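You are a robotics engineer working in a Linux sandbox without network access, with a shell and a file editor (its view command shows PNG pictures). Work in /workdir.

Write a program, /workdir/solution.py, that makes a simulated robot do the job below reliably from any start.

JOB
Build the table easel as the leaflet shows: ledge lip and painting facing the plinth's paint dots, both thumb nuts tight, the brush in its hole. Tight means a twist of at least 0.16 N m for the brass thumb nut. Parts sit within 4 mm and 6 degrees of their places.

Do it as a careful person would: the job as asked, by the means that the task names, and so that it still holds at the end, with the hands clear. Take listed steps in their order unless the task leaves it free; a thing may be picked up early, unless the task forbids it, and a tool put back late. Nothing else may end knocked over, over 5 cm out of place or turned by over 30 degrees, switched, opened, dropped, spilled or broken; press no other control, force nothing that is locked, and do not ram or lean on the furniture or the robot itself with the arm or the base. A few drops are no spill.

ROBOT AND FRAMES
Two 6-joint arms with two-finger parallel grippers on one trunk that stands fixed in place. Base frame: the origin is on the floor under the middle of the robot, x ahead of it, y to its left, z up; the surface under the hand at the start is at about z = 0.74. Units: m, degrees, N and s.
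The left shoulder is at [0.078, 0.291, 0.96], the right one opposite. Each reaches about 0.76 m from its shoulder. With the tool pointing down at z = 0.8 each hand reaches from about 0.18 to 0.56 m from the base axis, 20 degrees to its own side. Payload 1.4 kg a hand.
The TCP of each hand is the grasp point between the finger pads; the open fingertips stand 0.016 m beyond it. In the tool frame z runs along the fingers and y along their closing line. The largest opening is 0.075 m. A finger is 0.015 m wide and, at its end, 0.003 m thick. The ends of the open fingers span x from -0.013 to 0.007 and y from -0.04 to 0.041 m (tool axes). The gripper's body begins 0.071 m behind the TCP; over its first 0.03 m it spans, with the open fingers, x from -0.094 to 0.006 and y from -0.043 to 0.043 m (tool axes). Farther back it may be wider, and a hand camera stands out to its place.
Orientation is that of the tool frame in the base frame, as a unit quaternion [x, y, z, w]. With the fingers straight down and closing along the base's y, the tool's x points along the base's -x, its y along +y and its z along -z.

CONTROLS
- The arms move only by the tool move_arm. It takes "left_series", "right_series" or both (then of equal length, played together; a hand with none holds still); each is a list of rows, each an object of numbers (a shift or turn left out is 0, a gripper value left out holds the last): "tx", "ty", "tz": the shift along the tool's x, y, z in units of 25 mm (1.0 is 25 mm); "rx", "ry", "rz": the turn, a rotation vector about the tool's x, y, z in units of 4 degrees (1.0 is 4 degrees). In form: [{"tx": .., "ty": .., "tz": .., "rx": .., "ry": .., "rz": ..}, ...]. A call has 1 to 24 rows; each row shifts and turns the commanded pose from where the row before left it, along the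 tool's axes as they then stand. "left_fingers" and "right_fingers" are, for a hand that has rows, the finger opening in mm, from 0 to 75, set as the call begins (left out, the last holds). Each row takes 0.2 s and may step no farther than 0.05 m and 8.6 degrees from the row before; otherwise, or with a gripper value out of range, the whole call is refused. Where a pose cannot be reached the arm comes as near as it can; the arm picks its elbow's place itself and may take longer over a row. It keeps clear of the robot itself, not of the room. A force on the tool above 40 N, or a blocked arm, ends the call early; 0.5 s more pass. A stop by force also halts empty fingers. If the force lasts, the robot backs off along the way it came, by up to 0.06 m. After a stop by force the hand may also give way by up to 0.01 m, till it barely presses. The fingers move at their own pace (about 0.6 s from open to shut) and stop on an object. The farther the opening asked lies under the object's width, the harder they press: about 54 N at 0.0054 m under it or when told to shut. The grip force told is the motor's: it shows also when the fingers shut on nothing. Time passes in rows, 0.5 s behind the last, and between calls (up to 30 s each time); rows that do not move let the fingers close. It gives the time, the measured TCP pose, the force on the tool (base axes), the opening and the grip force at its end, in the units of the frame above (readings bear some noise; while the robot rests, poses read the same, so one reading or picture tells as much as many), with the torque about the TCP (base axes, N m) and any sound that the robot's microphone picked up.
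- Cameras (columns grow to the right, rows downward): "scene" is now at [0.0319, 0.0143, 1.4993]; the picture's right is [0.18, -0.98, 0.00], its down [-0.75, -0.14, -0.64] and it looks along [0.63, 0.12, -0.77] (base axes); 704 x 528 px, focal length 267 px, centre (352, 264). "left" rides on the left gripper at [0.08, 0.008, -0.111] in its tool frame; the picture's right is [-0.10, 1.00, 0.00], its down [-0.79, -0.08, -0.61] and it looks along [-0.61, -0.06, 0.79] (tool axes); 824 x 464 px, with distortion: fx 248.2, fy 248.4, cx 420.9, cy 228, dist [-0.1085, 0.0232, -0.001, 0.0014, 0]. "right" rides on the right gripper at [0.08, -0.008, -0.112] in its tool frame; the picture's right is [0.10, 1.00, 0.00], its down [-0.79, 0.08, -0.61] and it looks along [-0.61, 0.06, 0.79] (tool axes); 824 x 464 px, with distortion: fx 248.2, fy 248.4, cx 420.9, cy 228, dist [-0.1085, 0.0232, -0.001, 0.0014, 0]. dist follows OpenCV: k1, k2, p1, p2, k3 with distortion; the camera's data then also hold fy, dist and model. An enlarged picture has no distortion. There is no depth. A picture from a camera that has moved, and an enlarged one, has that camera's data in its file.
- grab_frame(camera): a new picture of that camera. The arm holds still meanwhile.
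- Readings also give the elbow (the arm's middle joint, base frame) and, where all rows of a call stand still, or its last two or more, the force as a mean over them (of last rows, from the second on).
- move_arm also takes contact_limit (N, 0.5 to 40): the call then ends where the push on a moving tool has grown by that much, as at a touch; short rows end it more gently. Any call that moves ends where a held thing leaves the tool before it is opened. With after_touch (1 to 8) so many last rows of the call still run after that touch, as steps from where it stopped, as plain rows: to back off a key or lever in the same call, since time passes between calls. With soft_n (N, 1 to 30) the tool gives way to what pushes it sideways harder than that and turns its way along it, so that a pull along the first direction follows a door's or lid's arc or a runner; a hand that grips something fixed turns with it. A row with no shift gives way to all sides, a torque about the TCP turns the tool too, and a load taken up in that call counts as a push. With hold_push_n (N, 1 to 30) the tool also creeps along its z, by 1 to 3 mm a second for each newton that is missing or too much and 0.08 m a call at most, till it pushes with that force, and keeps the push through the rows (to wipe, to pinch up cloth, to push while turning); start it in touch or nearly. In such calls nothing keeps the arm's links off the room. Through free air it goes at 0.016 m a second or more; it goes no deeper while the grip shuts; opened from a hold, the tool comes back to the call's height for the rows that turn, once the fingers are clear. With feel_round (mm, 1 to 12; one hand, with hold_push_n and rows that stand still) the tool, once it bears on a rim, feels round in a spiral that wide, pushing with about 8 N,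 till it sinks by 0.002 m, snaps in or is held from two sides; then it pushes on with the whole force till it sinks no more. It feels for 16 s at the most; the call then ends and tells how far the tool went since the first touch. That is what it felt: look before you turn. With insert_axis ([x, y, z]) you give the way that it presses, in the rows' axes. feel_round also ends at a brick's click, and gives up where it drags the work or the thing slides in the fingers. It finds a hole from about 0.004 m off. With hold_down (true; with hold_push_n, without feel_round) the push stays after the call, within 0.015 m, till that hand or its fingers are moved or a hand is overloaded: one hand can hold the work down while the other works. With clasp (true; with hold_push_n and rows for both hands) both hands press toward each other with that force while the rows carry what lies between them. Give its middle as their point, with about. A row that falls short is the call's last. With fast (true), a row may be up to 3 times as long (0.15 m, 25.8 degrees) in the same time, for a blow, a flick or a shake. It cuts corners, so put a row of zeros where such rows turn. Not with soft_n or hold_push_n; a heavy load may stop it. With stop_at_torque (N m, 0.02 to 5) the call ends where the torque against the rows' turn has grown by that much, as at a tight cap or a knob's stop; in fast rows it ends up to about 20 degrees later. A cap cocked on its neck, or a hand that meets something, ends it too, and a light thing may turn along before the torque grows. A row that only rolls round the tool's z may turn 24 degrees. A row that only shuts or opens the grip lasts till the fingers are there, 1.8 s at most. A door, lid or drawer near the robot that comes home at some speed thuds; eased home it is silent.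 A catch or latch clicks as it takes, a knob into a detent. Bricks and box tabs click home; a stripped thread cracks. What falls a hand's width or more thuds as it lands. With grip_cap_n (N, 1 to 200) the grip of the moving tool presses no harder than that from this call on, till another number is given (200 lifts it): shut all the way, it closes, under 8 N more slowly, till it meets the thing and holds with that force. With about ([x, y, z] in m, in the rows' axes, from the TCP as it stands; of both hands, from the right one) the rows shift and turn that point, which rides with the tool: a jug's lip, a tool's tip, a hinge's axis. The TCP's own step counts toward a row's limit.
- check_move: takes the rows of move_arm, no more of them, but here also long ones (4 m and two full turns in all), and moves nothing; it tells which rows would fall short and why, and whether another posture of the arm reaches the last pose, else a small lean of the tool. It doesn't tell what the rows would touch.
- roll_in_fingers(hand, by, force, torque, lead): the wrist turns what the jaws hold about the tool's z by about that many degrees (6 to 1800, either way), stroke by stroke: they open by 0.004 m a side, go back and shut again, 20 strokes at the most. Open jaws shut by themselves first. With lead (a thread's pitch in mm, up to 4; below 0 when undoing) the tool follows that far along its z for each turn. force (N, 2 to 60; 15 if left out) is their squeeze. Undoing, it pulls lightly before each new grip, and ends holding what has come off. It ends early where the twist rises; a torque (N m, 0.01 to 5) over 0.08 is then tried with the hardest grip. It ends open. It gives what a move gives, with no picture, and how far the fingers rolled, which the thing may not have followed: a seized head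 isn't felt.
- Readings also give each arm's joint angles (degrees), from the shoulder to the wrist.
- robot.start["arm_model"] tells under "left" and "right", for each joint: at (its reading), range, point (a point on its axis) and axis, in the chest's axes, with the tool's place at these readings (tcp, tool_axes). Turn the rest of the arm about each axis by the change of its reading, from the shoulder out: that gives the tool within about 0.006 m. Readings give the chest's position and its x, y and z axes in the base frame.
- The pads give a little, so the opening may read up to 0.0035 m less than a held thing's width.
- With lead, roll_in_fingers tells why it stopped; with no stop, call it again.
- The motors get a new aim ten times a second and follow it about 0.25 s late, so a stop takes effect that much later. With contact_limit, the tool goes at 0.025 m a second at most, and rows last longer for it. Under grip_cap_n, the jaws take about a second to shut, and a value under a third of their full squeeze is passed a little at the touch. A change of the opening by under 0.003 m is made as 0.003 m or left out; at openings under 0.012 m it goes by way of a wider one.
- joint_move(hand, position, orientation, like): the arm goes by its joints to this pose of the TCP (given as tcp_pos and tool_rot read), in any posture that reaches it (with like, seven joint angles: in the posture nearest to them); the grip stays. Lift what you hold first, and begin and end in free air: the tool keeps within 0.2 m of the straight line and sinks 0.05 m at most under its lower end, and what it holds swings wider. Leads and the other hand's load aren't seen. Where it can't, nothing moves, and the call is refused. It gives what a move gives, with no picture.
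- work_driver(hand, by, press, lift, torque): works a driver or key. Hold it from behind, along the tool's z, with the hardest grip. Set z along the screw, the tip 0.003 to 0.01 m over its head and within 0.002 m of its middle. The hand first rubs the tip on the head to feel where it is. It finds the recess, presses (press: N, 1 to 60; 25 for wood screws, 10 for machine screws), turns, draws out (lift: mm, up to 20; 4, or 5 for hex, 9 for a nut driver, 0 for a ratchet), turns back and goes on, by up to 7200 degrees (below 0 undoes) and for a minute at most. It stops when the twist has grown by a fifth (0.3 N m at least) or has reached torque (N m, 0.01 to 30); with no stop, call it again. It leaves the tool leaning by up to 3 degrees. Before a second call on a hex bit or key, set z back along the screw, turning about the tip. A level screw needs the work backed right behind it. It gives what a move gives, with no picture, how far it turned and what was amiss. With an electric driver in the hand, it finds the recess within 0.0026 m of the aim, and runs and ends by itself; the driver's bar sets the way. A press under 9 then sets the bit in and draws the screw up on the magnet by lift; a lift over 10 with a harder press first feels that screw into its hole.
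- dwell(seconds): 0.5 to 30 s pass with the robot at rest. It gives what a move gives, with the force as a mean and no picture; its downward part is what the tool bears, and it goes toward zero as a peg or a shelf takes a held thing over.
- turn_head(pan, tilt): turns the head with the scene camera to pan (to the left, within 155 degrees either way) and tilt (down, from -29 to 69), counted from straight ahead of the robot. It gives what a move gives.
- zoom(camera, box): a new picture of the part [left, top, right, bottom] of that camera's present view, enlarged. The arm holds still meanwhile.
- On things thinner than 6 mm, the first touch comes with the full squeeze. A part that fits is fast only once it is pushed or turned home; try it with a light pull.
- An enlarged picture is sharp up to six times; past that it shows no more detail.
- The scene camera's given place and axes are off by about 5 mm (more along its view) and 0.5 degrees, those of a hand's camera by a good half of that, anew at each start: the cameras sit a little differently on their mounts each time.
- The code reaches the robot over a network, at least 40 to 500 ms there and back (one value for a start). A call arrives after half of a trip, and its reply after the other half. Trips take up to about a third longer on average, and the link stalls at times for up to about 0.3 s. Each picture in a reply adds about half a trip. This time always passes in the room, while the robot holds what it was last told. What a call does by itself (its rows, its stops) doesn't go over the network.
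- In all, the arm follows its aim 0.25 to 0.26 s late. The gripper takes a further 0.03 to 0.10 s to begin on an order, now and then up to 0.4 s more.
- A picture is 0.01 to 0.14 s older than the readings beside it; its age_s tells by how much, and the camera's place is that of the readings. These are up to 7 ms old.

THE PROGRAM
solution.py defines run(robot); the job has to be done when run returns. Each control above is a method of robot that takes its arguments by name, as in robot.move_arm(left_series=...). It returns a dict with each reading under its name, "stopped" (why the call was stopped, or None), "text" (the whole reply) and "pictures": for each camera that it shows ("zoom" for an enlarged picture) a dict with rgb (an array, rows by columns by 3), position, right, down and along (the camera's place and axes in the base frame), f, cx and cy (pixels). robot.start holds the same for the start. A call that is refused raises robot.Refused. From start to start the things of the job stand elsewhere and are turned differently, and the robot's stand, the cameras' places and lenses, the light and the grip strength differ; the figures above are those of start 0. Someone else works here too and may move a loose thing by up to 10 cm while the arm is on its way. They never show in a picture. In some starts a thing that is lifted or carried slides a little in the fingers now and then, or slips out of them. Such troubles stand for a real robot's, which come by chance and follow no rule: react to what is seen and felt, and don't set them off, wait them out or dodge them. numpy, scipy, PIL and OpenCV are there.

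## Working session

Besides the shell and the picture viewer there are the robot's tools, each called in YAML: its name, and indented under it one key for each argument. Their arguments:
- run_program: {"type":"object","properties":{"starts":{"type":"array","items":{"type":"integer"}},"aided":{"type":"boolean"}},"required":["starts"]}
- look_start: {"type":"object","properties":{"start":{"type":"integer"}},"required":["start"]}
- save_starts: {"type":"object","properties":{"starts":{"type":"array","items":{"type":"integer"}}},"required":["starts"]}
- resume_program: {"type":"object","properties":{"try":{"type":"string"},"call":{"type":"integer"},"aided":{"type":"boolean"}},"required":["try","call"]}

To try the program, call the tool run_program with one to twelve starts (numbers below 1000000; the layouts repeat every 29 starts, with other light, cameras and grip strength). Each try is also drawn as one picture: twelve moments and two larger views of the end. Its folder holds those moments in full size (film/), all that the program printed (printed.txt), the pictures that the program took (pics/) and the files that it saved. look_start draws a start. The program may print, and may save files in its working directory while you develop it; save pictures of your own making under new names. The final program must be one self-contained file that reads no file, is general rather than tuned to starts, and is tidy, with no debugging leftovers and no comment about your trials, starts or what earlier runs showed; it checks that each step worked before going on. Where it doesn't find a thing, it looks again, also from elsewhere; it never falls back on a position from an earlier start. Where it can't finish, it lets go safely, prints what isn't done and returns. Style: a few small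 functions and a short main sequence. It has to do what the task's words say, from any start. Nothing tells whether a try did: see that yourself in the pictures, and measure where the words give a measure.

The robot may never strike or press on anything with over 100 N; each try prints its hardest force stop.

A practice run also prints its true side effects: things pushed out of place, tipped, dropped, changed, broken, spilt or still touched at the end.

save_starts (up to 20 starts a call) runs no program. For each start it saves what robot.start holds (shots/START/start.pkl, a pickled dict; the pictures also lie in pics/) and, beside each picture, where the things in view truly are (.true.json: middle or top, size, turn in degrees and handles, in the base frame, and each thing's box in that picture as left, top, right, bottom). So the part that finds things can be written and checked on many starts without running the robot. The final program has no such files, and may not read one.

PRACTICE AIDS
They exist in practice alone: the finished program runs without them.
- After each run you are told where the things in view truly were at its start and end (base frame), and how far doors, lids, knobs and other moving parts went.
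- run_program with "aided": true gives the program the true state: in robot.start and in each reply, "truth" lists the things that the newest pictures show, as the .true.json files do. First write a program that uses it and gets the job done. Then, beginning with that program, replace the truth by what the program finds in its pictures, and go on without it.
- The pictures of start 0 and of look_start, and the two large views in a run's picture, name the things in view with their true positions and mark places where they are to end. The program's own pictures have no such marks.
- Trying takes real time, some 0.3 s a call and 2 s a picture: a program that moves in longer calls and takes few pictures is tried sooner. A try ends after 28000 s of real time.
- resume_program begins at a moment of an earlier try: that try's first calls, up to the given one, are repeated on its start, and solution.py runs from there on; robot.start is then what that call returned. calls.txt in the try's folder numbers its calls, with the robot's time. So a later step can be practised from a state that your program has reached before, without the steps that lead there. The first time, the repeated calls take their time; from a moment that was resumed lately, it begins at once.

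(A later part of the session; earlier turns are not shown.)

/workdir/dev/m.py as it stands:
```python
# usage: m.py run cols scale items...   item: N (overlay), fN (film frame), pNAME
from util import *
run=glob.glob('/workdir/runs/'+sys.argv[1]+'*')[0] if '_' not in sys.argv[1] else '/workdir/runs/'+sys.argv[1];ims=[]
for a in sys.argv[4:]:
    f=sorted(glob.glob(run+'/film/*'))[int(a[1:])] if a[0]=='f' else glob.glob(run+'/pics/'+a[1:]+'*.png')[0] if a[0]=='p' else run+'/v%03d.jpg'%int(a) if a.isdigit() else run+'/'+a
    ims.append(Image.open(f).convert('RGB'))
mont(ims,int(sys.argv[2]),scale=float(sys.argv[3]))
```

View /workdir/runs/040_start26/film.png

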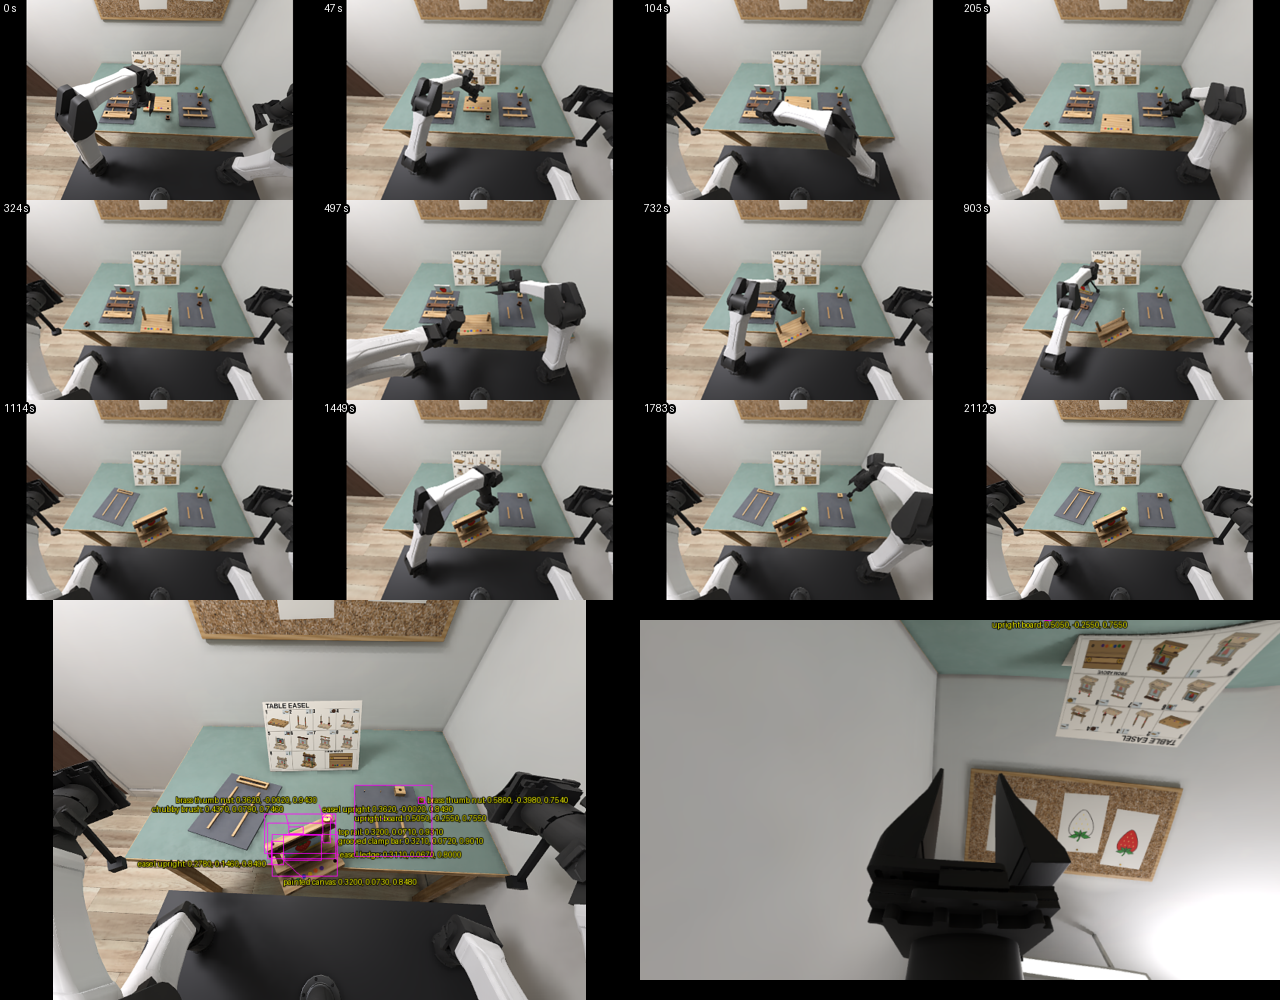

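```bash
cd /workdir; sed -n '1,30p;55,69p' runs/040_start26/log.txt | cut -c1-170; echo ...; sed -n '147,200p' runs/040_start26/log.txt | cut -c1-170; echo ...;  sed -n '360,428p' runs/040_start26/log.txt | cut -c1-170
```

```text
[0 0s] STEP 0 survey [] cpu 1
[6 7s]   search plinth scene v1 0.99 [518.9 44.1 766.0 -0.0 -0.0 0.2]
[7 7s]   search plinth scene v5 0.87 [518.8 43.7 766.0 -0.0 -0.0 0.1]
[8 7s]   obs plinth scene v6 OK 0.94 [-0.4 0.0 -1.4 -0.2 0.5 -0.0] -> [523.3 45.6 766.0]
[9 7s]   search canvas scene v1 0.86 [634.5 346.6 797.9 0.1 -0.8 0.2]
[10 7s]   search canvas scene v8 0.81 [634.8 346.9 797.8 0.4 -0.9 0.5]
[10 7s]   search brush scene v1 0.76 [623.7 -313.8 815.7 0.1 0.6 -39.4]
[11 7s]   search brush scene v9 0.69 [623.2 -314.0 815.6 0.0 0.2 -40.7]
[11 7s]   obs bar board scene v7 OK 0.68 [-0.4 -0.1 0.3 0.0 0.1 -0.3] -> [634.8 346.9 740.0]
[11 7s]   obs upright board scene v7 OK 0.84 [1.2 1.3 0.9 -0.2 0.2 -0.1] -> [624.0 -313.8 740.0]
[11 7s]   obs leaflet scene v7 OK 0.92 [40.1 26.6 2.3 -0.1 -0.1 4.0] -> [858.2 72.1 740.0]
[11 7s]   search clamp bar scene v1 0.97 [488.2 346.1 763.7 -0.1 0.2 0.1]
[12 7s]   search clamp bar scene v10 0.99 [487.8 345.8 763.5 -0.8 -0.2 -179.9]
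[12 7s]   search ledge scene v1 0.77 [418.1 346.2 762.1 -0.0 0.9 0.1]
[13 7s]   search ledge scene v11 0.88 [418.9 347.0 760.2 0.4 -0.4 0.3]
[13 7s]   search rail scene v1 0.96 [558.4 346.4 760.6 0.6 -0.1 -179.9]
[14 7s]   search rail scene v12 0.97 [558.3 346.1 760.1 -0.0 0.4 0.1]
[14 7s]   search upright scene v1 0.90 [424.5 -257.7 763.9 90.1 0.1 0.2]
[15 7s]   search upright scene v13 0.87 [423.9 -257.8 764.1 90.0 0.1 0.2]
[15 7s]   search upright scene v1 0.84 [484.9 -257.8 763.7 90.2 0.2 0.3]
[16 7s]   search upright scene v14 0.87 [483.9 -257.7 764.1 90.0 0.0 0.2]
[16 7s]   search spacer scene v1 0.98 [537.0 -296.8 759.4 -0.2 0.6 149.2]
[17 7s]   search spacer scene v15 0.97 [536.0 -296.5 760.0 0.0 -0.1 -30.3]
[17 7s]   search spacer scene v1 0.98 [405.1 -37.9 751.6 -1.1 -0.3 -1.8]
[18 7s]   search spacer scene v16 0.91 [403.9 -38.0 752.9 -0.4 -0.0 -1.3]
[18 7s]   search nut scene v1 0.84 [719.5 -303.2 747.6 -7.5 0.6 110.0]
[19 7s]   search nut scene v17 0.93 [718.6 -303.2 748.0 0.2 -0.2 73.8]
[19 7s]   search nut scene v1 0.64 [579.6 -395.5 751.7 24.2 -44.7 -127.1]
[20 7s]   search nut scene v18 0.53 [579.6 -395.5 751.7 24.2 -44.7 -127.1]
[20 7s]   search nut scene v1 0.49 None
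[78 143s] STEP 3 g [] cpu 35
[79 143s]   obs plinth scene v39 OK 0.94 [-0.0 -0.0 0.0 -0.0 0.0 -0.0] -> [523.5 46.4 766.0]
[79 143s]   choose spacer [404.0 -37.1 752.8] None 0.0 left tilt 0 skew 0
[82 151s]   obs spacer left v40 OK 0.92 [-1.3 0.0 1.2 0.2 0.3 0.0] -> [402.9 -37.2 753.8]
[84 154s]   obs spacer left v41 OK 0.93 [1.5 0.2 0.3 -0.1 0.1 0.1] -> [403.3 -37.1 753.7]
[86 158s]   settle 1 [0.5 -0.2 -1.5] [0.1 0.0 0.1] droop [1.0 1.0 1.1 0.1 -0.0 0.1]
[89 161s]   obs spacer left v42 OK 0.78 [1.9 0.1 -0.6 0.1 -0.2 -0.1] -> [404.5 -36.1 787.5]
[89 161s] PICKED spacer left w 29.2 [-0.5 -0.1 7.5]
[91 172s]    REPLY move_arm stopped in row 19 (left hand): the held thing left the tool; the commanded pose is now the {} [('left', [-45.9, 29.1, 0.0, 112.5, 36.9, 91.8, 
[91 172s] TROUBLE the left arm stopped in row 19 (left hand): the held thing left the tool; the commanded pose is now the measured one ['travel', 'follow', '_t', 'trace',
[94 175s]   obs plinth scene v43 OK 0.95 [0.1 -0.0 -0.0 -0.0 0.0 -0.0] -> [523.5 46.4 766.0]
[97 182s]   obs plinth left v44 OK 0.98 [-0.2 -0.9 0.5 -0.0 0.1 -0.1] -> [523.7 46.2 766.0]
[102 193s]   obs plinth left v45 OK 1.00 [2.6 -1.8 0.9 0.0 0.1 0.5] -> [353.0 44.7 766.0]
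[104 198s]   obs plinth scene v46 OK 0.89 [-1.2 -1.2 0.0 -0.0 0.0 -0.1] -> [351.9 43.7 766.0]
[104 198s] PLINTH [351.9 43.7 766.0 0.0 0.0 0.4]
...
[173 306s] STEP 6 fit ['spacer'] cpu 49
[176 316s]   search spacer scene v77 0.94 [326.3 553.1 752.3 -0.5 -0.5 -42.1]
[177 316s]   search spacer scene v78 0.95 [325.8 552.2 753.3 -0.5 -0.2 -42.1]
[177 316s]   choose spacer [534.6 -295.5 759.7] 85.0 4.3 right tilt 54 skew 0
[177 316s]   choose spacer [534.6 -295.5 759.7] -85.0 3.3 right tilt 40 skew 0
[177 316s]   choose spacer [325.8 552.2 753.3] 85.0 1.8 left tilt 24 skew 0
[177 316s]   choose spacer [325.8 552.2 753.3] -85.0 5.1 left tilt 50 skew 0
[177 316s]   choose spacer [325.8 552.2 753.3] 85.0 1.8 left tilt 24 skew 0
[180 328s]   obs spacer left v79 OK 0.84 [-0.9 3.7 1.3 0.2 -0.2 0.2] -> [324.8 554.6 753.2]
[182 331s]   obs spacer left v80 OK 0.70 [1.8 -0.4 0.8 0.1 0.1 -0.4] -> [325.4 554.4 753.2]
[182 331s]   search spacer left v80 0.79 [329.5 553.0 752.6 47.9 -98.9 -103.2]
[182 331s]   choose spacer [329.5 553.0 752.6] 85.0 1.8 left tilt 65 skew 0
[185 335s]   obs spacer left v81 OK 0.73 [-2.1 2.9 -4.3 -1.4 2.1 1.0] -> [327.5 555.5 750.7]
[187 337s]   obs spacer left v82 OK 0.73 [1.3 -1.7 -4.1 0.3 0.6 0.2] -> [328.3 554.8 749.1]
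[193 349s]   settle 5 [0.6 -0.4 2.3] [-0.1 0.4 -0.1] droop [-1.3 -1.7 -6.8 0.1 0.8 -0.3]
[196 353s]   obs spacer left v83 OK 0.59 [0.1 -0.1 0.8 0.2 0.1 -0.6] -> [323.3 547.3 777.0]
[196 353s] PICKED spacer left w 29.2 [0.0 8.3 2.7]
[196 353s] PICKED spacer left w 29.2 [0.0 8.3 2.7]
[197 353s]   obs plinth scene v84 OK 0.84 [0.2 -0.4 -0.1 -0.1 0.0 -0.1] -> [351.7 43.5 766.0]
[200 361s]   obs spacer left v85 OK 0.63 [-0.1 -0.0 -0.3 -0.1 -0.1 -0.1] -> [374.6 126.4 970.4]
[201 367s]   watch right True [393.2 -126.4 1104.6]
[203 367s]   obs upright left v86 OK 0.72 [0.4 -0.8 0.5 -0.0 0.5 0.3] -> [376.9 128.1 849.1]
[203 367s]   obs upright right v87 OK 0.86 [-1.2 0.4 1.0 -0.1 -0.3 -1.0] -> [376.3 128.1 849.2]
[203 367s]   obs spacer left v86 OK 0.68 [-0.2 -0.0 0.0 -0.0 -0.4 -0.1] -> [374.4 126.5 970.1]
[203 367s]   obs spacer right v87 FAIL 0.36 [-1.7 -0.1 -4.8 -0.0 0.8 -0.2] -> [374.4 126.5 970.1]
[203 367s]   obs spacer left v86 OK 0.71 [-0.3 -0.1 -0.1 0.5 0.0 0.2] -> [374.0 126.5 970.0]
[203 367s]   obs spacer right v87 OK 0.50 [-6.8 0.6 0.4 -0.0 0.3 -0.0] -> [369.0 126.5 969.3]
[203 367s]   inspect spacer 2 [-8.3 -1.2 191.3] [0.9 -0.2 -0.5]
[205 372s]   settle 2 [-1.2 0.2 -1.7] [0.0 0.0 -0.0] droop [0.9 -0.4 1.9 -0.2 -0.2 -0.1]
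[207 376s]   settle 1 [8.3 -7.0 18.5] [0.8 -3.7 -3.0] droop [0.9 -0.4 1.9 -0.2 -0.2 -0.1]
[209 376s]   obs upright left v88 FAIL 0.47 [0.1 -0.9 1.2 0.0 -0.1 -0.0] -> [376.9 127.8 849.1]
[209 376s]   obs upright right v89 FAIL 0.39 [1.5 0.3 0.2 -0.1 0.8 -0.0] -> [376.9 127.8 849.1]
[209 376s]   obs upright left v88 OK 0.80 [3.4 -3.2 -1.1 2.0 2.2 0.4] -> [379.9 124.4 848.7]
[209 376s]   obs upright right v89 OK 0.88 [0.5 -0.2 -0.1 -0.0 1.6 -0.1] -> [380.5 124.3 848.7]
[209 376s]   obs spacer left v88 OK 0.64 [2.0 0.1 0.7 0.1 -0.8 0.0] -> [386.3 120.6 962.4]
[209 376s]   obs spacer right v89 OK 0.53 [-2.1 -0.0 0.5 0.0 0.7 -0.1] -> [385.3 120.4 962.0]
[209 376s]   inspect spacer 2 [0.6 -1.6 184.1] [-4.1 3.1 0.5]
[211 381s]   settle 1 [7.9 -4.4 19.0] [0.2 -3.5 -2.5] droop [0.9 -0.4 1.9 -0.2 -0.2 -0.1]
[213 381s]   obs upright left v90 OK 0.83 [1.0 -0.5 -0.3 0.8 0.6 -0.7] -> [381.4 123.4 848.5]
[213 381s]   obs upright right v91 OK 0.92 [1.3 -0.5 0.1 -0.1 1.3 -0.3] -> [382.5 123.4 848.6]
[213 381s]   obs spacer left v90 FAIL 0.50 [1.2 0.1 0.4 0.0 -0.6 -0.1] -> [393.6 116.8 962.3]
[213 381s]   obs spacer right v91 OK 0.58 [-1.1 0.2 -0.2 0.1 0.6 -1.1] -> [393.0 116.7 961.9]
[213 381s]   obs spacer left v90 OK 0.66 [4.3 -0.0 0.2 0.1 2.0 0.0] -> [396.4 116.7 962.0]
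[213 381s]   obs spacer right v91 OK 0.50 [-4.1 0.2 0.9 0.1 -1.4 -1.0] -> [393.3 116.6 961.9]
[213 381s]   inspect spacer 2 [5.1 -3.4 183.9] [-2.6 2.2 0.1]
[215 385s]   settle 1 [8.5 -4.7 19.1] [0.1 -3.5 -2.5] droop [0.9 -0.4 1.9 -0.2 -0.2 -0.1]
[217 385s]   obs upright left v92 OK 0.82 [0.0 -1.1 0.2 0.2 0.2 0.1] -> [382.7 122.6 848.5]
[217 385s]   obs upright right v93 OK 0.88 [1.3 -0.3 0.5 -0.3 0.9 -0.6] -> [383.6 122.7 848.5]
[217 385s]   obs spacer left v92 OK 0.58 [1.3 0.1 0.7 -0.0 -1.5 0.1] -> [397.5 115.1 962.4]
[217 385s]   obs spacer right v93 OK 0.76 [-0.1 0.3 1.4 0.4 0.8 -0.9] -> [397.8 115.0 962.4]
[217 385s]   inspect spacer 2 [7.8 -4.0 184.5] [-4.4 2.3 0.6]
[218 390s]   press [150] {} -> [15.7 -7.9 184.5] [-6.3 4.2 1.6] [-2.3, 1.9, 8.6]
[219 395s]   rub [184.5 4.0] -> [-3.1 0.8 180.2] [0.9 -0.7 -0.3] [2.9, -0.6, -0.2]
[220 398s]   press [150] {} -> [5.7 -5.0 159.0] [-1.7 1.6 0.1] [0.3, -0.6, 3.5]
...
[337 602s] SETDOWN spacer [442.4 40.3 751.5 0.0 0.0 -10.6]
[338 605s]   choose spacer [534.4 -295.4 759.7] 85.0 8.6 right tilt 45 skew 0
[338 605s]   choose spacer [534.4 -295.4 759.7] -85.0 3.3 right tilt 40 skew 0
[338 605s]   choose spacer [442.4 40.3 751.5] 85.0 2.5 left tilt 5 skew 0
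[338 605s]   choose spacer [442.4 40.3 751.5] -85.0 8.3 right tilt 15 skew 0
[338 605s]   choose spacer [442.4 40.3 751.5] 85.0 2.5 left tilt 5 skew 0
[341 615s]   obs spacer left v133 FAIL 0.50 [-9.8 0.1 4.8 -1.4 -0.7 2.8] -> [442.4 40.3 751.5]
[341 615s]   search spacer left v133 0.88 [431.1 44.6 755.5 89.4 -5.0 -5.3]
[341 615s]   choose spacer [431.1 44.6 755.5] 85.0 inf left tilt 70 skew 0
[341 615s]   choose spacer [431.1 44.6 755.5] None inf left tilt 70 skew 0
[341 615s] TROUBLE the spacer was out of reach ['pick', 'pick', 'make_room', 'fetch']
[343 619s]   search spacer left v134 0.82 [430.8 45.0 756.8 89.3 -3.9 -6.8]
[344 619s]   search spacer left v135 0.79 [431.8 44.7 755.8 89.2 -4.8 -6.0]
[344 619s]   choose spacer [534.4 -295.4 759.7] 85.0 8.6 right tilt 45 skew 0
[344 619s]   choose spacer [534.4 -295.4 759.7] -85.0 3.3 right tilt 40 skew 0
[344 619s]   choose spacer [431.8 44.7 755.8] 85.0 inf left tilt 70 skew 0
[344 619s]   choose spacer [431.8 44.7 755.8] -85.0 inf left tilt 70 skew 0
[344 619s]   choose spacer [534.4 -295.4 759.7] -85.0 3.3 right tilt 40 skew 0
[348 636s]   obs spacer right v136 OK 0.89 [0.4 -0.1 0.9 -1.1 0.5 -0.5] -> [534.7 -295.3 760.0]
[350 638s]   obs spacer right v137 OK 0.90 [-0.2 -0.1 -0.2 -0.2 0.7 0.1] -> [534.7 -295.3 760.1]
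[353 644s]   settle 2 [1.2 0.8 0.7] [-0.1 0.3 -0.0] droop [-2.8 -1.0 0.3 -0.4 0.3 0.2]
[356 648s]   obs spacer right v138 OK 0.69 [-0.6 -1.7 1.2 0.8 -0.6 0.9] -> [533.0 -296.5 791.8]
[356 648s] PICKED spacer right w 29.2 [-0.2 -2.2 10.8]
[357 648s]   obs plinth scene v139 FAIL 0.11 [-0.4 -0.1 -0.0 0.0 0.0 -0.1] -> [351.7 43.5 766.0]
[359 654s]   obs plinth scene v140 FAIL 0.20 [-8.8 7.6 -0.1 -0.0 -0.0 1.4] -> [351.7 43.5 766.0]
[360 654s]   search plinth scene v141 0.85 [297.2 61.2 766.0 -0.0 -0.0 29.7]
[361 654s]   search plinth scene v142 0.91 [297.2 61.2 766.0 -0.0 -0.0 29.7]
[363 662s]   obs spacer right v143 OK 0.74 [0.2 -0.6 0.3 -2.9 -1.5 -0.3] -> [361.1 -2.0 979.7]
[364 668s]   watch left True [266.2 237.1 1034.4]
[367 668s]   obs upright right v144 FAIL 0.00 [0.0 0.0 0.0 0.0 -0.0 0.0] -> [361.1 -0.2 849.0]
[367 668s]   obs upright left v145 OK 0.80 [-1.0 0.4 0.5 -0.6 -0.1 -0.5] -> [360.8 0.0 849.0]
[367 668s]   obs upright scene v146 OK 0.94 [0.5 -0.4 0.1 0.1 0.1 0.3] -> [361.3 -0.3 849.1]
[367 668s]   obs spacer right v144 OK 0.69 [0.0 -0.0 0.1 -0.2 0.1 -0.2] -> [361.1 -2.0 979.7]
[367 668s]   obs spacer left v145 OK 0.93 [1.0 0.4 -3.4 1.4 0.6 -0.1] -> [361.5 -2.3 978.3]
[367 668s]   obs spacer scene v146 OK 0.96 [-0.4 0.0 0.3 1.1 0.8 -0.3] -> [361.4 -2.2 978.2]
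[367 668s]   inspect spacer 3 [0.8 -2.2 200.2] [-2.4 -0.1 -0.3]
[368 671s]   settle 1 [0.6 -0.1 0.3] [-0.4 -0.1 -0.1] droop [-1.7 0.2 1.2 -0.0 0.2 0.1]
[370 675s]   settle 1 [0.4 0.1 -0.3] [-0.2 -0.0 -0.0] droop [-1.9 0.2 1.3 -0.1 0.3 0.1]
[373 675s]   obs upright right v147 FAIL 0.00 [-0.0 -0.0 -0.0 -0.0 0.0 0.0] -> [360.9 -0.5 849.6]
[373 675s]   obs upright left v148 OK 0.97 [0.6 0.3 0.2 -0.1 -0.1 -0.1] -> [361.1 -0.4 849.6]
[373 675s]   obs upright scene v149 OK 0.97 [-0.0 0.1 0.0 -0.0 -0.0 0.2] -> [361.1 -0.4 849.6]
[373 675s]   obs spacer right v147 OK 0.87 [-0.4 0.5 0.5 0.9 0.5 -0.1] -> [361.2 -0.2 942.8]
[373 675s]   obs spacer left v148 OK 0.95 [0.1 1.0 -1.8 0.3 0.1 0.1] -> [361.1 -0.2 942.2]
[373 675s]   obs spacer scene v149 OK 0.91 [-1.1 0.7 0.1 0.5 0.4 -0.2] -> [360.6 0.3 941.9]
[373 675s]   inspect spacer 3 [-0.3 0.9 163.9] [0.8 -0.1 -0.1]
[374 678s]   press [150] {} -> [-0.1 0.9 151.4] [0.6 -0.1 -0.0] [0.3, 0.0, 0.1]
[377 678s]   obs upright right v150 OK 0.62 [-0.9 0.7 0.1 -0.3 -0.2 0.0] -> [360.6 -0.0 849.7]
[377 678s]   obs upright left v151 OK 0.85 [1.0 0.6 -0.6 -0.1 0.1 -0.2] -> [360.9 -0.0 849.6]
[377 678s]   obs upright scene v152 OK 0.88 [-0.3 -0.2 -0.1 0.1 -0.2 0.2] -> [360.7 -0.1 849.5]
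[377 678s]   obs spacer right v150 OK 0.86 [-0.2 0.1 0.9 0.3 0.2 0.0] -> [360.6 0.3 929.6]
[377 678s]   obs spacer left v151 OK 0.95 [1.1 1.0 -1.1 -0.1 -0.0 -0.2] -> [360.8 0.2 929.5]
[377 678s]   obs spacer scene v152 OK 0.91 [-0.4 0.2 0.4 0.3 0.3 -0.3] -> [360.8 0.3 929.4]
[377 678s]   inspect spacer 3 [0.3 0.4 151.4] [0.8 -0.1 -0.1]
[378 682s]   press [136.4 0.0 0.0] {} -> [0.4 1.3 137.2] [0.7 -0.1 -0.1] [-0.2, 0.5, 1.6]
[379 684s]   press [122.2 0.0 0.0] {} -> [-0.2 1.3 123.5] [0.7 -0.5 -0.2] [0.2, 0.3, 0.6]
[380 686s]   press [108.5 0.0 0.0] {} -> [-0.0 1.1 109.5] [0.6 -0.2 -0.1] [0.4, 0.0, 1.2]
[381 688s]   press [94.5 0.0 0.0] {} -> [-0.7 1.4 95.3] [0.6 -0.3 -0.1] [-0.6, 0.4, 1.7]
[382 691s]   press [80.3 0.0 0.0] {} -> [-0.3 1.4 81.6] [0.6 -0.3 -0.1] [0.5, -0.1, 1.9]
[383 693s]   press [66.6 0.0 0.0] {} -> [-0.5 1.0 67.9] [0.6 -0.3 -0.1] [0.4, 0.4, 0.3]
[384 695s]   press [52.9 0.0 0.0] {} -> [-0.5 1.2 53.5] [0.6 -0.3 -0.1] [0.3, -0.4, 1.3]
[385 698s]   press [38.5 0.0 0.0] {} -> [-0.4 1.4 40.3] [0.7 -0.1 -0.1] [-0.4, -0.4, 1.1]
[386 700s]   press [25.3 0.0 0.0] {} -> [-1.0 1.2 27.3] [0.6 -0.1 -0.0] [-0.8, -0.9, 1.3]
[387 701s]   press [21.6 0.0 0.0] {} -> [-0.6 1.3 23.4] [0.6 -0.0 -0.1] [-0.2, -0.3, 1.0]
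[393 706s]   obs spacer left v153 OK 0.86 [2.4 1.5 0.2 0.0 -0.3 -0.3] -> [362.0 0.3 778.1]
[393 706s]   obs spacer right v154 OK 0.85 [-2.8 -1.1 -0.8 -0.4 0.8 1.1] -> [361.8 -0.0 778.0]
[393 706s]   obs spacer scene v155 OK 0.98 [-0.7 -0.0 -0.4 -0.1 0.1 -0.3] -> [361.5 -0.0 777.6]
[393 706s]   inspect spacer 3 [0.2 0.2 -0.4] [0.0 0.1 -0.1]
[393 706s] SEATED spacer [25.3 -85.0 11.6] [0.3 0.0 -0.4 0.0 0.1 -0.1]
[393 706s] STEP 7 fit ['spacer', 2] cpu 97
```

```bash
cd /workdir; grep "press\|rub\|inspect\|settle\|TROUB\|SETD" runs/040_start26/log.txt | sed -n '/^\[219 /,/^\[337 /p' | cut -c1-140; cd dev; python3 m.py 040_start26 3 0.5 79 80 81 82 83 85 86 87 89
```

```text
[219 395s]   rub [184.5 4.0] -> [-3.1 0.8 180.2] [0.9 -0.7 -0.3] [2.9, -0.6, -0.2]
[220 398s]   press [150] {} -> [5.7 -5.0 159.0] [-1.7 1.6 0.1] [0.3, -0.6, 3.5]
[222 398s]   inspect spacer 2 [10.4 -10.1 160.3] [-6.3 1.9 0.6]
[226 407s]   settle 3 [0.2 -0.8 -0.2] [-0.1 0.1 -0.0] droop [1.0 0.8 3.3 -0.3 -0.2 -0.1]
[228 407s]   inspect spacer 2 [-0.3 -5.1 164.7] [-0.2 -0.0 -0.1]
[230 412s]   settle 1 [0.3 -0.4 0.9] [0.1 0.1 0.0] droop [0.9 1.0 2.8 -0.3 -0.3 -0.0]
[232 412s]   inspect spacer 2 [0.5 -0.5 166.1] [-0.1 0.0 -0.1]
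[233 415s]   press [150] {} -> [5.5 -4.7 159.7] [-1.9 1.6 0.1] [-1.1, -0.2, 3.4]
[234 420s]   rub [159.7 4.0] -> [-1.6 0.1 159.7] [-0.1 0.3 -0.0] [1.2, 0.7, 0.6]
[235 422s]   press [150] {} -> [6.3 -4.6 159.5] [-1.8 1.4 0.1] [0.1, 0.2, 3.2]
[237 422s]   inspect spacer 2 [14.6 -0.0 159.6] [-1.6 1.4 1.2]
[242 433s]   settle 4 [0.7 -0.5 0.0] [-0.0 0.0 -0.1] droop [-3.3 3.3 -3.4 0.9 1.2 -0.3]
[244 433s]   inspect spacer 2 [10.8 -6.6 163.1] [6.2 -0.0 -1.3]
[248 443s]   settle 3 [0.2 -0.7 1.1] [0.2 -0.3 -0.2] droop [-4.7 4.9 -7.2 1.7 1.8 -0.6]
[250 443s]   inspect spacer 2 [10.7 -5.4 166.4] [-1.4 0.3 0.0]
[253 450s]   settle 2 [0.6 -0.3 -0.3] [-0.2 -0.2 -0.2] droop [-5.9 6.5 -8.4 2.1 2.3 -0.7]
[255 450s]   inspect spacer 2 [10.8 -1.8 163.9] [0.1 -0.0 0.4]
[256 453s]   press [150] {} -> [7.8 -3.7 162.6] [-2.4 2.0 1.0] [3.4, 0.4, 4.5]
[257 458s]   rub [162.6 5.0] -> [0.7 -0.6 166.5] [-0.4 0.4 0.3] [2.9, -0.5, 1.0]
[258 460s]   press [150] {} -> [7.2 -4.2 163.0] [-2.5 2.0 1.0] [3.8, 0.5, 5.5]
[260 460s]   inspect spacer 2 [10.9 -1.0 162.5] [-2.4 1.9 1.5]
[262 465s]   settle 1 [-0.6 0.4 1.4] [-0.1 -0.1 -0.3] droop [-5.5 6.3 -9.2 2.2 2.3 -0.9]
[264 465s]   inspect spacer 2 [9.1 -1.0 166.0] [0.0 0.2 0.1]
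[267 472s]   settle 2 [-0.1 -0.3 1.2] [0.2 -0.3 -0.2] droop [-5.5 6.9 -10.9 2.5 2.7 -1.0]
[269 472s]   inspect spacer 2 [9.0 -3.5 166.6] [-0.3 0.4 -0.3]
[275 485s]   settle 5 [1.6 -0.6 2.3] [-0.2 -0.2 -0.2] droop [-9.7 10.2 -17.9 4.0 4.1 -1.6]
[277 485s]   inspect spacer 2 [8.8 -1.0 167.2] [-0.5 0.1 0.6]
[278 489s]   press [150] {} -> [9.1 -4.9 166.2] [-3.1 2.3 1.3] [3.6, 0.4, 8.6]
[279 494s]   rub [166.2 6.0] -> [0.7 -1.1 168.7] [-0.1 0.2 -0.1] [3.2, -0.4, 2.6]
[280 497s]   press [150] {} -> [8.7 -5.3 166.1] [-3.0 2.4 1.1] [2.8, 1.1, 7.5]
[282 497s]   inspect spacer 2 [9.3 -0.9 166.4] [-3.2 2.4 1.3]
[288 509s]   settle 5 [1.8 -1.5 2.6] [0.2 -0.7 -0.5] droop [-14.6 13.8 -24.9 5.5 5.6 -2.4]
[290 509s]   inspect spacer 2 [5.8 0.5 167.7] [-0.8 0.5 -0.0]
[296 522s]   settle 5 [1.8 -1.3 2.2] [-0.0 -0.4 -0.4] droop [-18.8 16.5 -31.9 6.7 7.1 -3.0]
[298 522s]   inspect spacer 2 [5.7 1.1 167.6] [-0.5 0.4 0.2]
[304 534s]   settle 5 [1.5 -0.9 2.0] [-0.1 -0.8 -0.5] droop [-22.9 18.9 -38.9 7.8 8.6 -3.7]
[306 534s]   inspect spacer 2 [6.9 -1.0 167.6] [-0.9 0.6 0.2]
[307 538s]   press [150] {} -> [7.9 -3.7 163.9] [-3.1 1.9 1.3] [2.7, 1.5, 12.9]
[308 543s]   rub [163.9 4.0] -> [1.9 -1.3 166.6] [-0.8 0.1 0.1] [2.4, 2.3, 10.4]
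[309 546s]   press [150] {} -> [8.8 -4.7 163.3] [-3.1 1.8 1.2] [2.7, 2.2, 13.4]
[311 546s]   inspect spacer 2 [7.0 -1.4 164.2] [-3.4 2.0 1.2]
[317 558s]   settle 5 [1.2 -0.7 1.2] [0.3 -0.5 -0.1] droop [-26.5 20.6 -45.1 8.6 10.1 -4.1]
[319 558s]   inspect spacer 2 [5.1 0.5 166.6] [-0.2 0.4 0.1]
[322 564s]   settle 2 [0.2 -0.4 0.2] [-0.1 -0.3 0.1] droop [-27.1 21.1 -45.7 8.5 10.5 -4.3]
[324 564s]   inspect spacer 2 [-0.8 -0.4 165.0] [0.1 -0.2 0.2]
[325 568s]   press [150] {} -> [1.8 4.5 154.0] [-1.0 -1.5 0.3] [0.6, 1.9, 15.4]
[326 573s]   rub [154.0 8.0] -> [2.0 5.0 155.2] [-0.6 -2.3 -0.0] [-0.1, 2.3, 13.9]
[327 575s]   press [150] {} -> [2.0 4.7 153.7] [-1.0 -1.4 0.3] [-0.8, 2.3, 15.5]
[329 575s]   inspect spacer 0 [2.8 5.0 154.5] [-1.0 -1.3 0.5]
[329 575s] TROUBLE the spacer does not go in ['run', 'attempt', 'fit', 'insert', 'enter']
[337 602s] SETDOWN spacer [442.4 40.3 751.5 0.0 0.0 -10.6]
```

View /tmp/m.png

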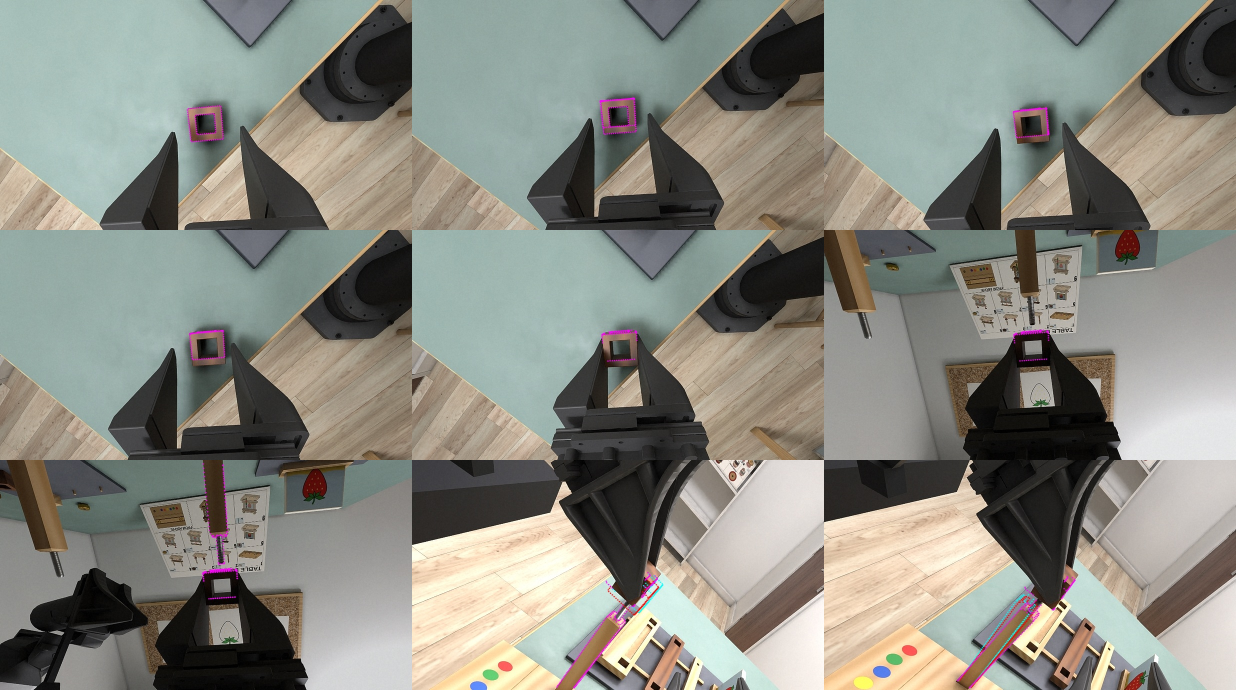

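```bash
cd /workdir; sed -n '544,575p' runs/040_start26/log.txt | cut -c1-150; for s in 21 25 28; do echo == $s; grep -B12 -A8 "TROUBLE the left arm stopped" runs/040_start$s/log.txt | grep -v "REPLY" | cut -c1-150; done
```

```text
[498 880s] STEP 9 fit ['canvas'] cpu 114
[498 880s]   choose canvas [635.8 348.5 797.8] 0.0 inf left tilt 40 skew 0
[498 880s]   choose canvas [635.8 348.5 797.8] None 4.0 left tilt 60 skew -20
[502 891s]   obs canvas left v195 OK 0.77 [-0.6 1.6 1.3 0.4 0.4 -0.2] -> [635.6 349.4 798.3]
[504 893s]   obs canvas left v196 OK 0.88 [0.5 -1.1 1.4 -0.3 0.2 -0.3] -> [635.2 348.4 798.7]
[506 897s]   settle 1 [-0.1 -0.5 1.6] [-0.2 -0.0 -0.1] droop [2.7 -0.4 2.3 -0.0 -0.0 -0.1]
[511 904s]   obs canvas left v197 OK 0.65 [-0.4 -0.7 -0.4 -0.9 0.4 -0.1] -> [637.0 347.5 829.5]
[511 904s] PICKED canvas left w 11.2 [0.0 -6.5 36.2]
[512 904s]   obs plinth scene v198 OK 0.95 [-0.3 -0.1 -0.0 -0.0 -0.0 -0.0] -> [297.3 61.7 766.0]
[515 915s]   obs canvas left v199 OK 0.63 [-0.1 2.7 -0.1 -1.1 0.1 -0.2] -> [450.6 114.5 822.6]
[519 923s] SETDOWN canvas [452.9 110.4 790.0 -0.0 -0.0 -172.6]
[519 923s]   choose canvas [452.9 110.4 790.0] 0.0 2.9 left tilt 0 skew -14
[523 932s]   obs canvas left v200 OK 0.92 [0.0 0.3 -0.5 0.4 -0.1 0.3] -> [452.9 110.5 789.9]
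[525 934s]   obs canvas left v201 OK 0.94 [0.0 0.0 -0.9 0.1 -0.0 -0.0] -> [453.0 110.5 789.6]
[528 940s]   settle 2 [1.1 -0.1 0.8] [-0.1 -0.0 -0.1] droop [1.6 0.6 1.6 0.1 0.1 -0.2]
[533 947s]   obs canvas left v202 OK 0.93 [-0.2 -2.0 -0.4 -0.2 -0.3 -0.1] -> [455.0 110.1 820.5]
[533 947s] PICKED canvas left w 11.2 [-0.2 18.1 36.9]
[534 947s]   obs plinth scene v203 OK 0.94 [-0.0 0.1 0.0 -0.0 -0.0 -0.0] -> [297.3 61.6 766.0]
[537 955s]   obs canvas left v204 OK 0.98 [-0.6 0.7 1.7 0.0 0.0 -0.3] -> [318.6 72.1 874.5]
[538 960s]   watch right True [168.8 -181.3 1036.6]
[541 960s]   obs ledge left v205 OK 0.73 [-0.1 -1.0 1.9 0.2 -0.5 -0.3] -> [318.7 73.7 798.4]
[541 960s]   obs ledge right v206 OK 0.63 [-1.4 2.0 -1.3 -0.8 0.2 0.1] -> [318.2 74.8 798.4]
[541 960s]   obs ledge scene v207 OK 0.77 [0.4 -0.4 -0.9 0.5 -0.6 0.1] -> [318.2 74.3 798.2]
[541 960s]   obs canvas left v205 OK 1.00 [-0.4 0.5 1.4 0.1 0.0 -0.1] -> [318.6 72.4 874.2]
[541 960s]   obs canvas right v206 OK 0.75 [-0.3 2.5 1.0 1.0 -0.8 0.7] -> [318.2 73.5 874.8]
[541 960s]   obs canvas scene v207 OK 0.84 [0.3 -0.3 -1.0 -0.2 -0.2 0.2] -> [318.3 73.2 874.6]
[541 960s]   inspect canvas 3 [-0.2 -0.5 26.6] [0.3 -0.2 -0.1]
[543 964s]   settle 1 [-0.8 -0.1 0.1] [-0.0 -0.1 0.1] droop [2.2 1.6 1.9 0.0 0.0 0.0]
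[546 964s]   obs ledge left v208 OK 0.72 [0.7 0.1 1.4 0.1 0.0 0.0] -> [318.7 74.2 797.7]
[546 964s]   obs ledge right v209 OK 0.62 [0.1 0.8 -0.7 -0.5 0.0 -0.2] -> [318.6 74.4 797.7]
[546 964s]   obs ledge scene v210 OK 0.73 [0.1 0.0 -0.3 0.4 -0.7 0.1] -> [318.5 74.3 797.7]
[546 964s]   obs canvas left v208 OK 1.00 [-0.2 0.2 0.3 0.1 0.1 -0.2] -> [317.6 73.8 861.1]
== 21
[342 682s]   press [45.7 0.0 0.0] {} -> [-0.6 1.3 47.6] [-0.1 -0.1 -0.1] [0.3, -0.3, 0.1]
[348 688s]   obs ledge left v133 OK 0.85 [0.6 1.0 0.0 -0.1 -0.1 0.2] -> [385.1 -8.1 797.9]
[348 688s]   obs ledge right v134 OK 0.67 [-0.7 -1.6 -3.4 -0.4 1.2 0.0] -> [384.9 -8.7 796.8]
[348 688s]   obs ledge scene v135 OK 0.91 [-0.2 0.7 -0.6 0.2 -0.4 -0.1] -> [384.7 -8.4 796.4]
[348 688s]   inspect ledge 3 [-0.4 -0.2 -1.6] [-0.0 0.5 0.2]
[348 688s] SEATED ledge [24.7 -0.2 30.4] [-0.3 -0.2 -1.6 -0.0 0.5 0.2]
[348 688s] STEP 9 fit ['canvas'] cpu 80
[348 688s]   choose canvas [580.7 273.4 797.9] 0.0 2.7 left tilt 30 skew 14
[352 699s]   obs canvas left v136 OK 0.97 [-1.0 3.2 0.6 -0.3 0.2 -0.0] -> [580.4 275.5 798.0]
[354 701s]   obs canvas left v137 OK 0.91 [-0.4 -1.6 0.8 -0.1 0.1 -0.1] -> [580.1 275.2 798.3]
[360 715s]   settle 5 [-1.5 -0.5 -3.9] [0.2 0.2 -0.2] droop [-5.1 -2.3 7.6 -0.2 -0.7 -0.0]
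[362 719s] TROUBLE the left arm stopped in row 6 (left hand): the held thing left the tool; the commanded pose is now the measured one ['line', 'follo
[365 722s]   obs canvas left v138 OK 0.98 [0.1 -0.3 -8.2 -0.8 -0.1 -0.1] -> [576.7 275.1 826.4]
[365 722s] PICKED canvas left w 11.2 [-0.2 3.7 38.5]
[366 722s]   obs plinth scene v139 OK 0.97 [-0.3 -0.0 -0.4 -0.0 0.0 0.1] -> [359.7 -8.5 766.0]
[369 735s]   obs canvas left v140 OK 1.00 [0.0 -0.3 0.2 2.0 -0.1 -0.1] -> [385.4 -9.4 873.2]
[370 739s]   watch right True [127.8 -133.9 1029.8]
[372 739s]   obs ledge right v141 OK 0.70 [-0.7 1.0 -3.1 -0.6 1.0 -0.1] -> [385.0 -7.6 797.6]
[372 739s]   obs ledge scene v142 OK 0.81 [-0.6 -0.4 -1.0 0.1 -0.6 0.2] -> [384.0 -8.0 797.2]
[372 739s]   obs canvas right v141 OK 0.81 [-0.1 1.3 -2.3 -1.0 -1.3 0.4] -> [385.5 -9.1 871.7]
== 25
[315 574s]   press [94.3 0.0 0.0] {} -> [-0.0 -0.4 94.7] [-0.1 -0.1 0.1] [0.7, -0.9, -0.2]
[321 578s]   obs ledge left v133 OK 0.79 [-0.4 -2.1 1.2 -0.5 0.1 -0.2] -> [372.5 92.8 798.0]
[321 578s]   obs ledge right v134 OK 0.68 [1.6 0.7 1.3 0.0 1.3 -0.6] -> [372.7 92.8 798.3]
[321 578s]   obs ledge scene v135 OK 0.80 [-0.1 0.5 -1.2 0.0 -0.2 0.1] -> [372.4 93.0 797.6]
[321 578s]   inspect ledge 3 [-0.3 -0.1 -0.4] [-0.2 1.0 -0.2]
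[321 578s] SEATED ledge [24.8 -0.1 31.6] [-0.2 -0.1 -0.4 -0.2 1.0 -0.2]
[321 578s] STEP 9 fit ['canvas'] cpu 84
[321 578s]   choose canvas [578.4 409.8 797.8] 0.0 3.5 left tilt 10 skew -7
[326 593s]   obs canvas left v136 OK 0.92 [-1.9 3.9 0.5 0.0 0.4 -0.3] -> [577.8 412.3 797.7]
[328 595s]   obs canvas left v137 OK 0.90 [-0.3 1.2 1.2 0.2 0.1 0.0] -> [577.8 412.4 797.8]
[332 604s]   settle 3 [0.6 -0.2 1.2] [0.0 0.0 -0.0] droop [0.2 -1.5 2.0 0.1 -0.2 -0.1]
[334 608s] TROUBLE the left arm stopped in row 6 (left hand): the held thing left the tool; the commanded pose is now the measured one ['line', 'follo
[337 610s]   obs canvas left v138 OK 0.78 [-0.3 3.1 -1.2 2.3 0.2 -0.2] -> [571.5 415.3 832.8]
[337 610s] PICKED canvas left w 11.0 [-0.1 37.1 38.4]
[338 610s]   obs plinth scene v139 OK 0.85 [0.1 0.2 -0.2 -0.0 -0.0 -0.0] -> [347.6 93.0 766.0]
[341 622s]   obs canvas left v140 OK 0.81 [-0.2 0.4 1.0 -0.5 -0.2 -0.4] -> [372.3 92.8 872.7]
[342 626s]   watch right True [106.6 -51.4 980.4]
[345 626s]   obs ledge left v141 OK 0.76 [-0.4 1.1 1.6 0.7 -0.4 -0.6] -> [372.2 93.3 798.3]
[345 626s]   obs ledge right v142 OK 0.57 [-0.6 0.9 -2.8 -1.0 2.2 0.3] -> [372.5 93.8 798.2]
[345 626s]   obs ledge scene v143 OK 0.77 [-0.5 -0.9 -0.3 -0.2 -0.6 0.4] -> [372.0 93.1 797.7]
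== 28
[293 633s]   press [57.3 0.0 0.0] {} -> [-0.8 1.5 56.3] [0.1 0.1 0.0] [-0.5, -0.5, -0.7]
[294 635s]   press [45.2 0.0 0.0] {} -> [0.2 1.1 45.0] [0.1 0.1 0.0] [-0.1, -0.6, 0.4]
[299 641s]   obs ledge right v117 OK 0.77 [-0.6 -1.1 -4.1 -0.5 0.9 -0.1] -> [380.0 -7.9 795.9]
[299 641s]   obs ledge scene v118 OK 0.91 [0.7 1.0 0.0 0.2 -0.2 -0.0] -> [380.4 -7.3 796.1]
[299 641s]   inspect ledge 2 [-0.0 0.0 -1.9] [-0.5 0.5 -0.2]
[299 641s] SEATED ledge [25.0 0.1 30.1] [0.0 0.1 -1.9 -0.5 0.5 -0.2]
[299 641s] STEP 9 fit ['canvas'] cpu 75
[299 641s]   choose canvas [575.0 296.2 797.8] 0.0 2.7 left tilt 30 skew 14
[303 651s]   obs canvas left v119 OK 0.98 [0.2 1.7 0.2 -0.3 0.2 -0.2] -> [575.5 297.6 797.9]
[305 654s]   obs canvas left v120 OK 0.83 [-0.3 -1.7 0.7 0.0 0.1 -0.3] -> [575.4 297.2 798.2]
[308 661s]   settle 2 [1.3 0.5 1.0] [-0.1 0.0 0.1] droop [-1.2 -2.9 0.7 -0.1 0.1 0.0]
[310 666s] TROUBLE the left arm stopped in row 6 (left hand): the held thing left the tool; the commanded pose is now the measured one ['line', 'follo
[313 670s]   obs canvas left v121 OK 0.91 [0.8 -2.1 -7.6 -0.9 -0.0 -0.2] -> [575.9 296.5 828.8]
[313 670s] PICKED canvas left w 11.0 [-0.3 4.0 41.6]
[314 670s]   obs plinth scene v122 OK 0.93 [-0.4 -0.1 -0.2 0.0 0.0 0.1] -> [355.2 -7.6 766.0]
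[317 682s]   obs canvas left v123 FAIL 0.00 [-0.0 -0.0 0.0 0.0 -0.0 -0.0] -> [377.6 -5.7 872.0]
[317 682s]   obs canvas left v123 FAIL 0.00 [-0.0 -0.0 0.0 0.0 -0.0 -0.0] -> [377.6 -5.7 872.0]
[317 682s]   obs canvas left v123 FAIL 0.00 [-0.0 -0.0 0.0 0.0 -0.0 -0.0] -> [377.6 -5.7 872.0]
[318 688s]   watch right True [253.1 -231.0 992.2]
[320 688s]   obs ledge right v124 OK 0.75 [-0.9 2.0 -0.9 -0.1 -0.3 -0.0] -> [379.7 -6.9 798.0]
--
[335 710s]   inspect canvas 2 [0.4 -0.8 0.3] [-0.3 -0.1 0.1]
[341 717s]   obs canvas left v134 OK 0.98 [1.2 -0.3 0.6 -0.4 0.4 0.0] -> [380.6 -7.0 848.2]
[341 717s]   obs canvas right v135 OK 0.87 [0.6 -0.7 -0.8 0.1 -0.9 0.1] -> [380.9 -7.4 847.5]
[341 717s]   obs canvas scene v136 OK 0.85 [-0.5 -0.0 -0.3 0.0 -0.1 -0.0] -> [380.7 -7.5 847.3]
[341 717s]   inspect canvas 3 [0.6 0.4 -0.7] [-0.0 -0.5 -0.2]
[341 717s] SEATED canvas [25.2 0.4 81.3] [0.2 0.4 -0.7 -0.0 -0.5 -0.2]
[341 717s] STEP 10 fit ['clamp bar'] cpu 81
[341 717s]   choose clamp bar [428.4 301.7 764.7] 0.0 0.2 left tilt 20 skew 0
[346 734s]   obs clamp bar left v137 OK 0.87 [-1.0 -0.3 -1.5 0.3 0.0 0.4] -> [427.9 301.3 763.6]
[348 737s]   obs clamp bar left v138 OK 0.77 [-0.4 -1.8 -0.4 0.2 0.0 -0.3] -> [427.7 300.9 763.3]
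[350 742s]   settle 1 [0.2 -1.4 1.0] [-0.3 0.3 -0.0] droop [1.7 -0.6 2.6 0.2 -0.2 -0.1]
[352 746s] TROUBLE the left arm stopped in row 6 (left hand): the held thing left the tool; the commanded pose is now the measured one ['line', 'follo
[355 749s]   search clamp bar left v139 0.78 [429.0 300.5 764.0 -0.2 0.5 -177.9]
[356 749s]   search clamp bar left v140 0.66 [429.0 300.8 763.7 0.2 0.8 -177.9]
[356 749s]   choose clamp bar [429.0 300.8 763.7] 0.0 0.2 left tilt 20 skew 0
[359 755s]   obs clamp bar left v141 OK 0.82 [-0.2 -1.5 0.5 -0.0 0.2 -0.1] -> [428.7 299.5 764.0]
[361 758s]   obs clamp bar left v142 OK 0.80 [0.4 1.8 -0.3 -0.2 0.2 0.2] -> [428.9 300.3 763.9]
[362 760s]   settle 0 [-0.7 1.4 -0.1] [-0.1 0.1 0.1] droop [1.1 0.7 0.6 0.0 0.0 0.0]
[365 765s]   obs clamp bar left v143 OK 0.79 [-0.5 0.5 -0.5 -0.1 0.2 0.0] -> [427.8 300.8 797.8]
[365 765s] PICKED clamp bar left w 31.2 [-0.2 1.6 8.2]
```

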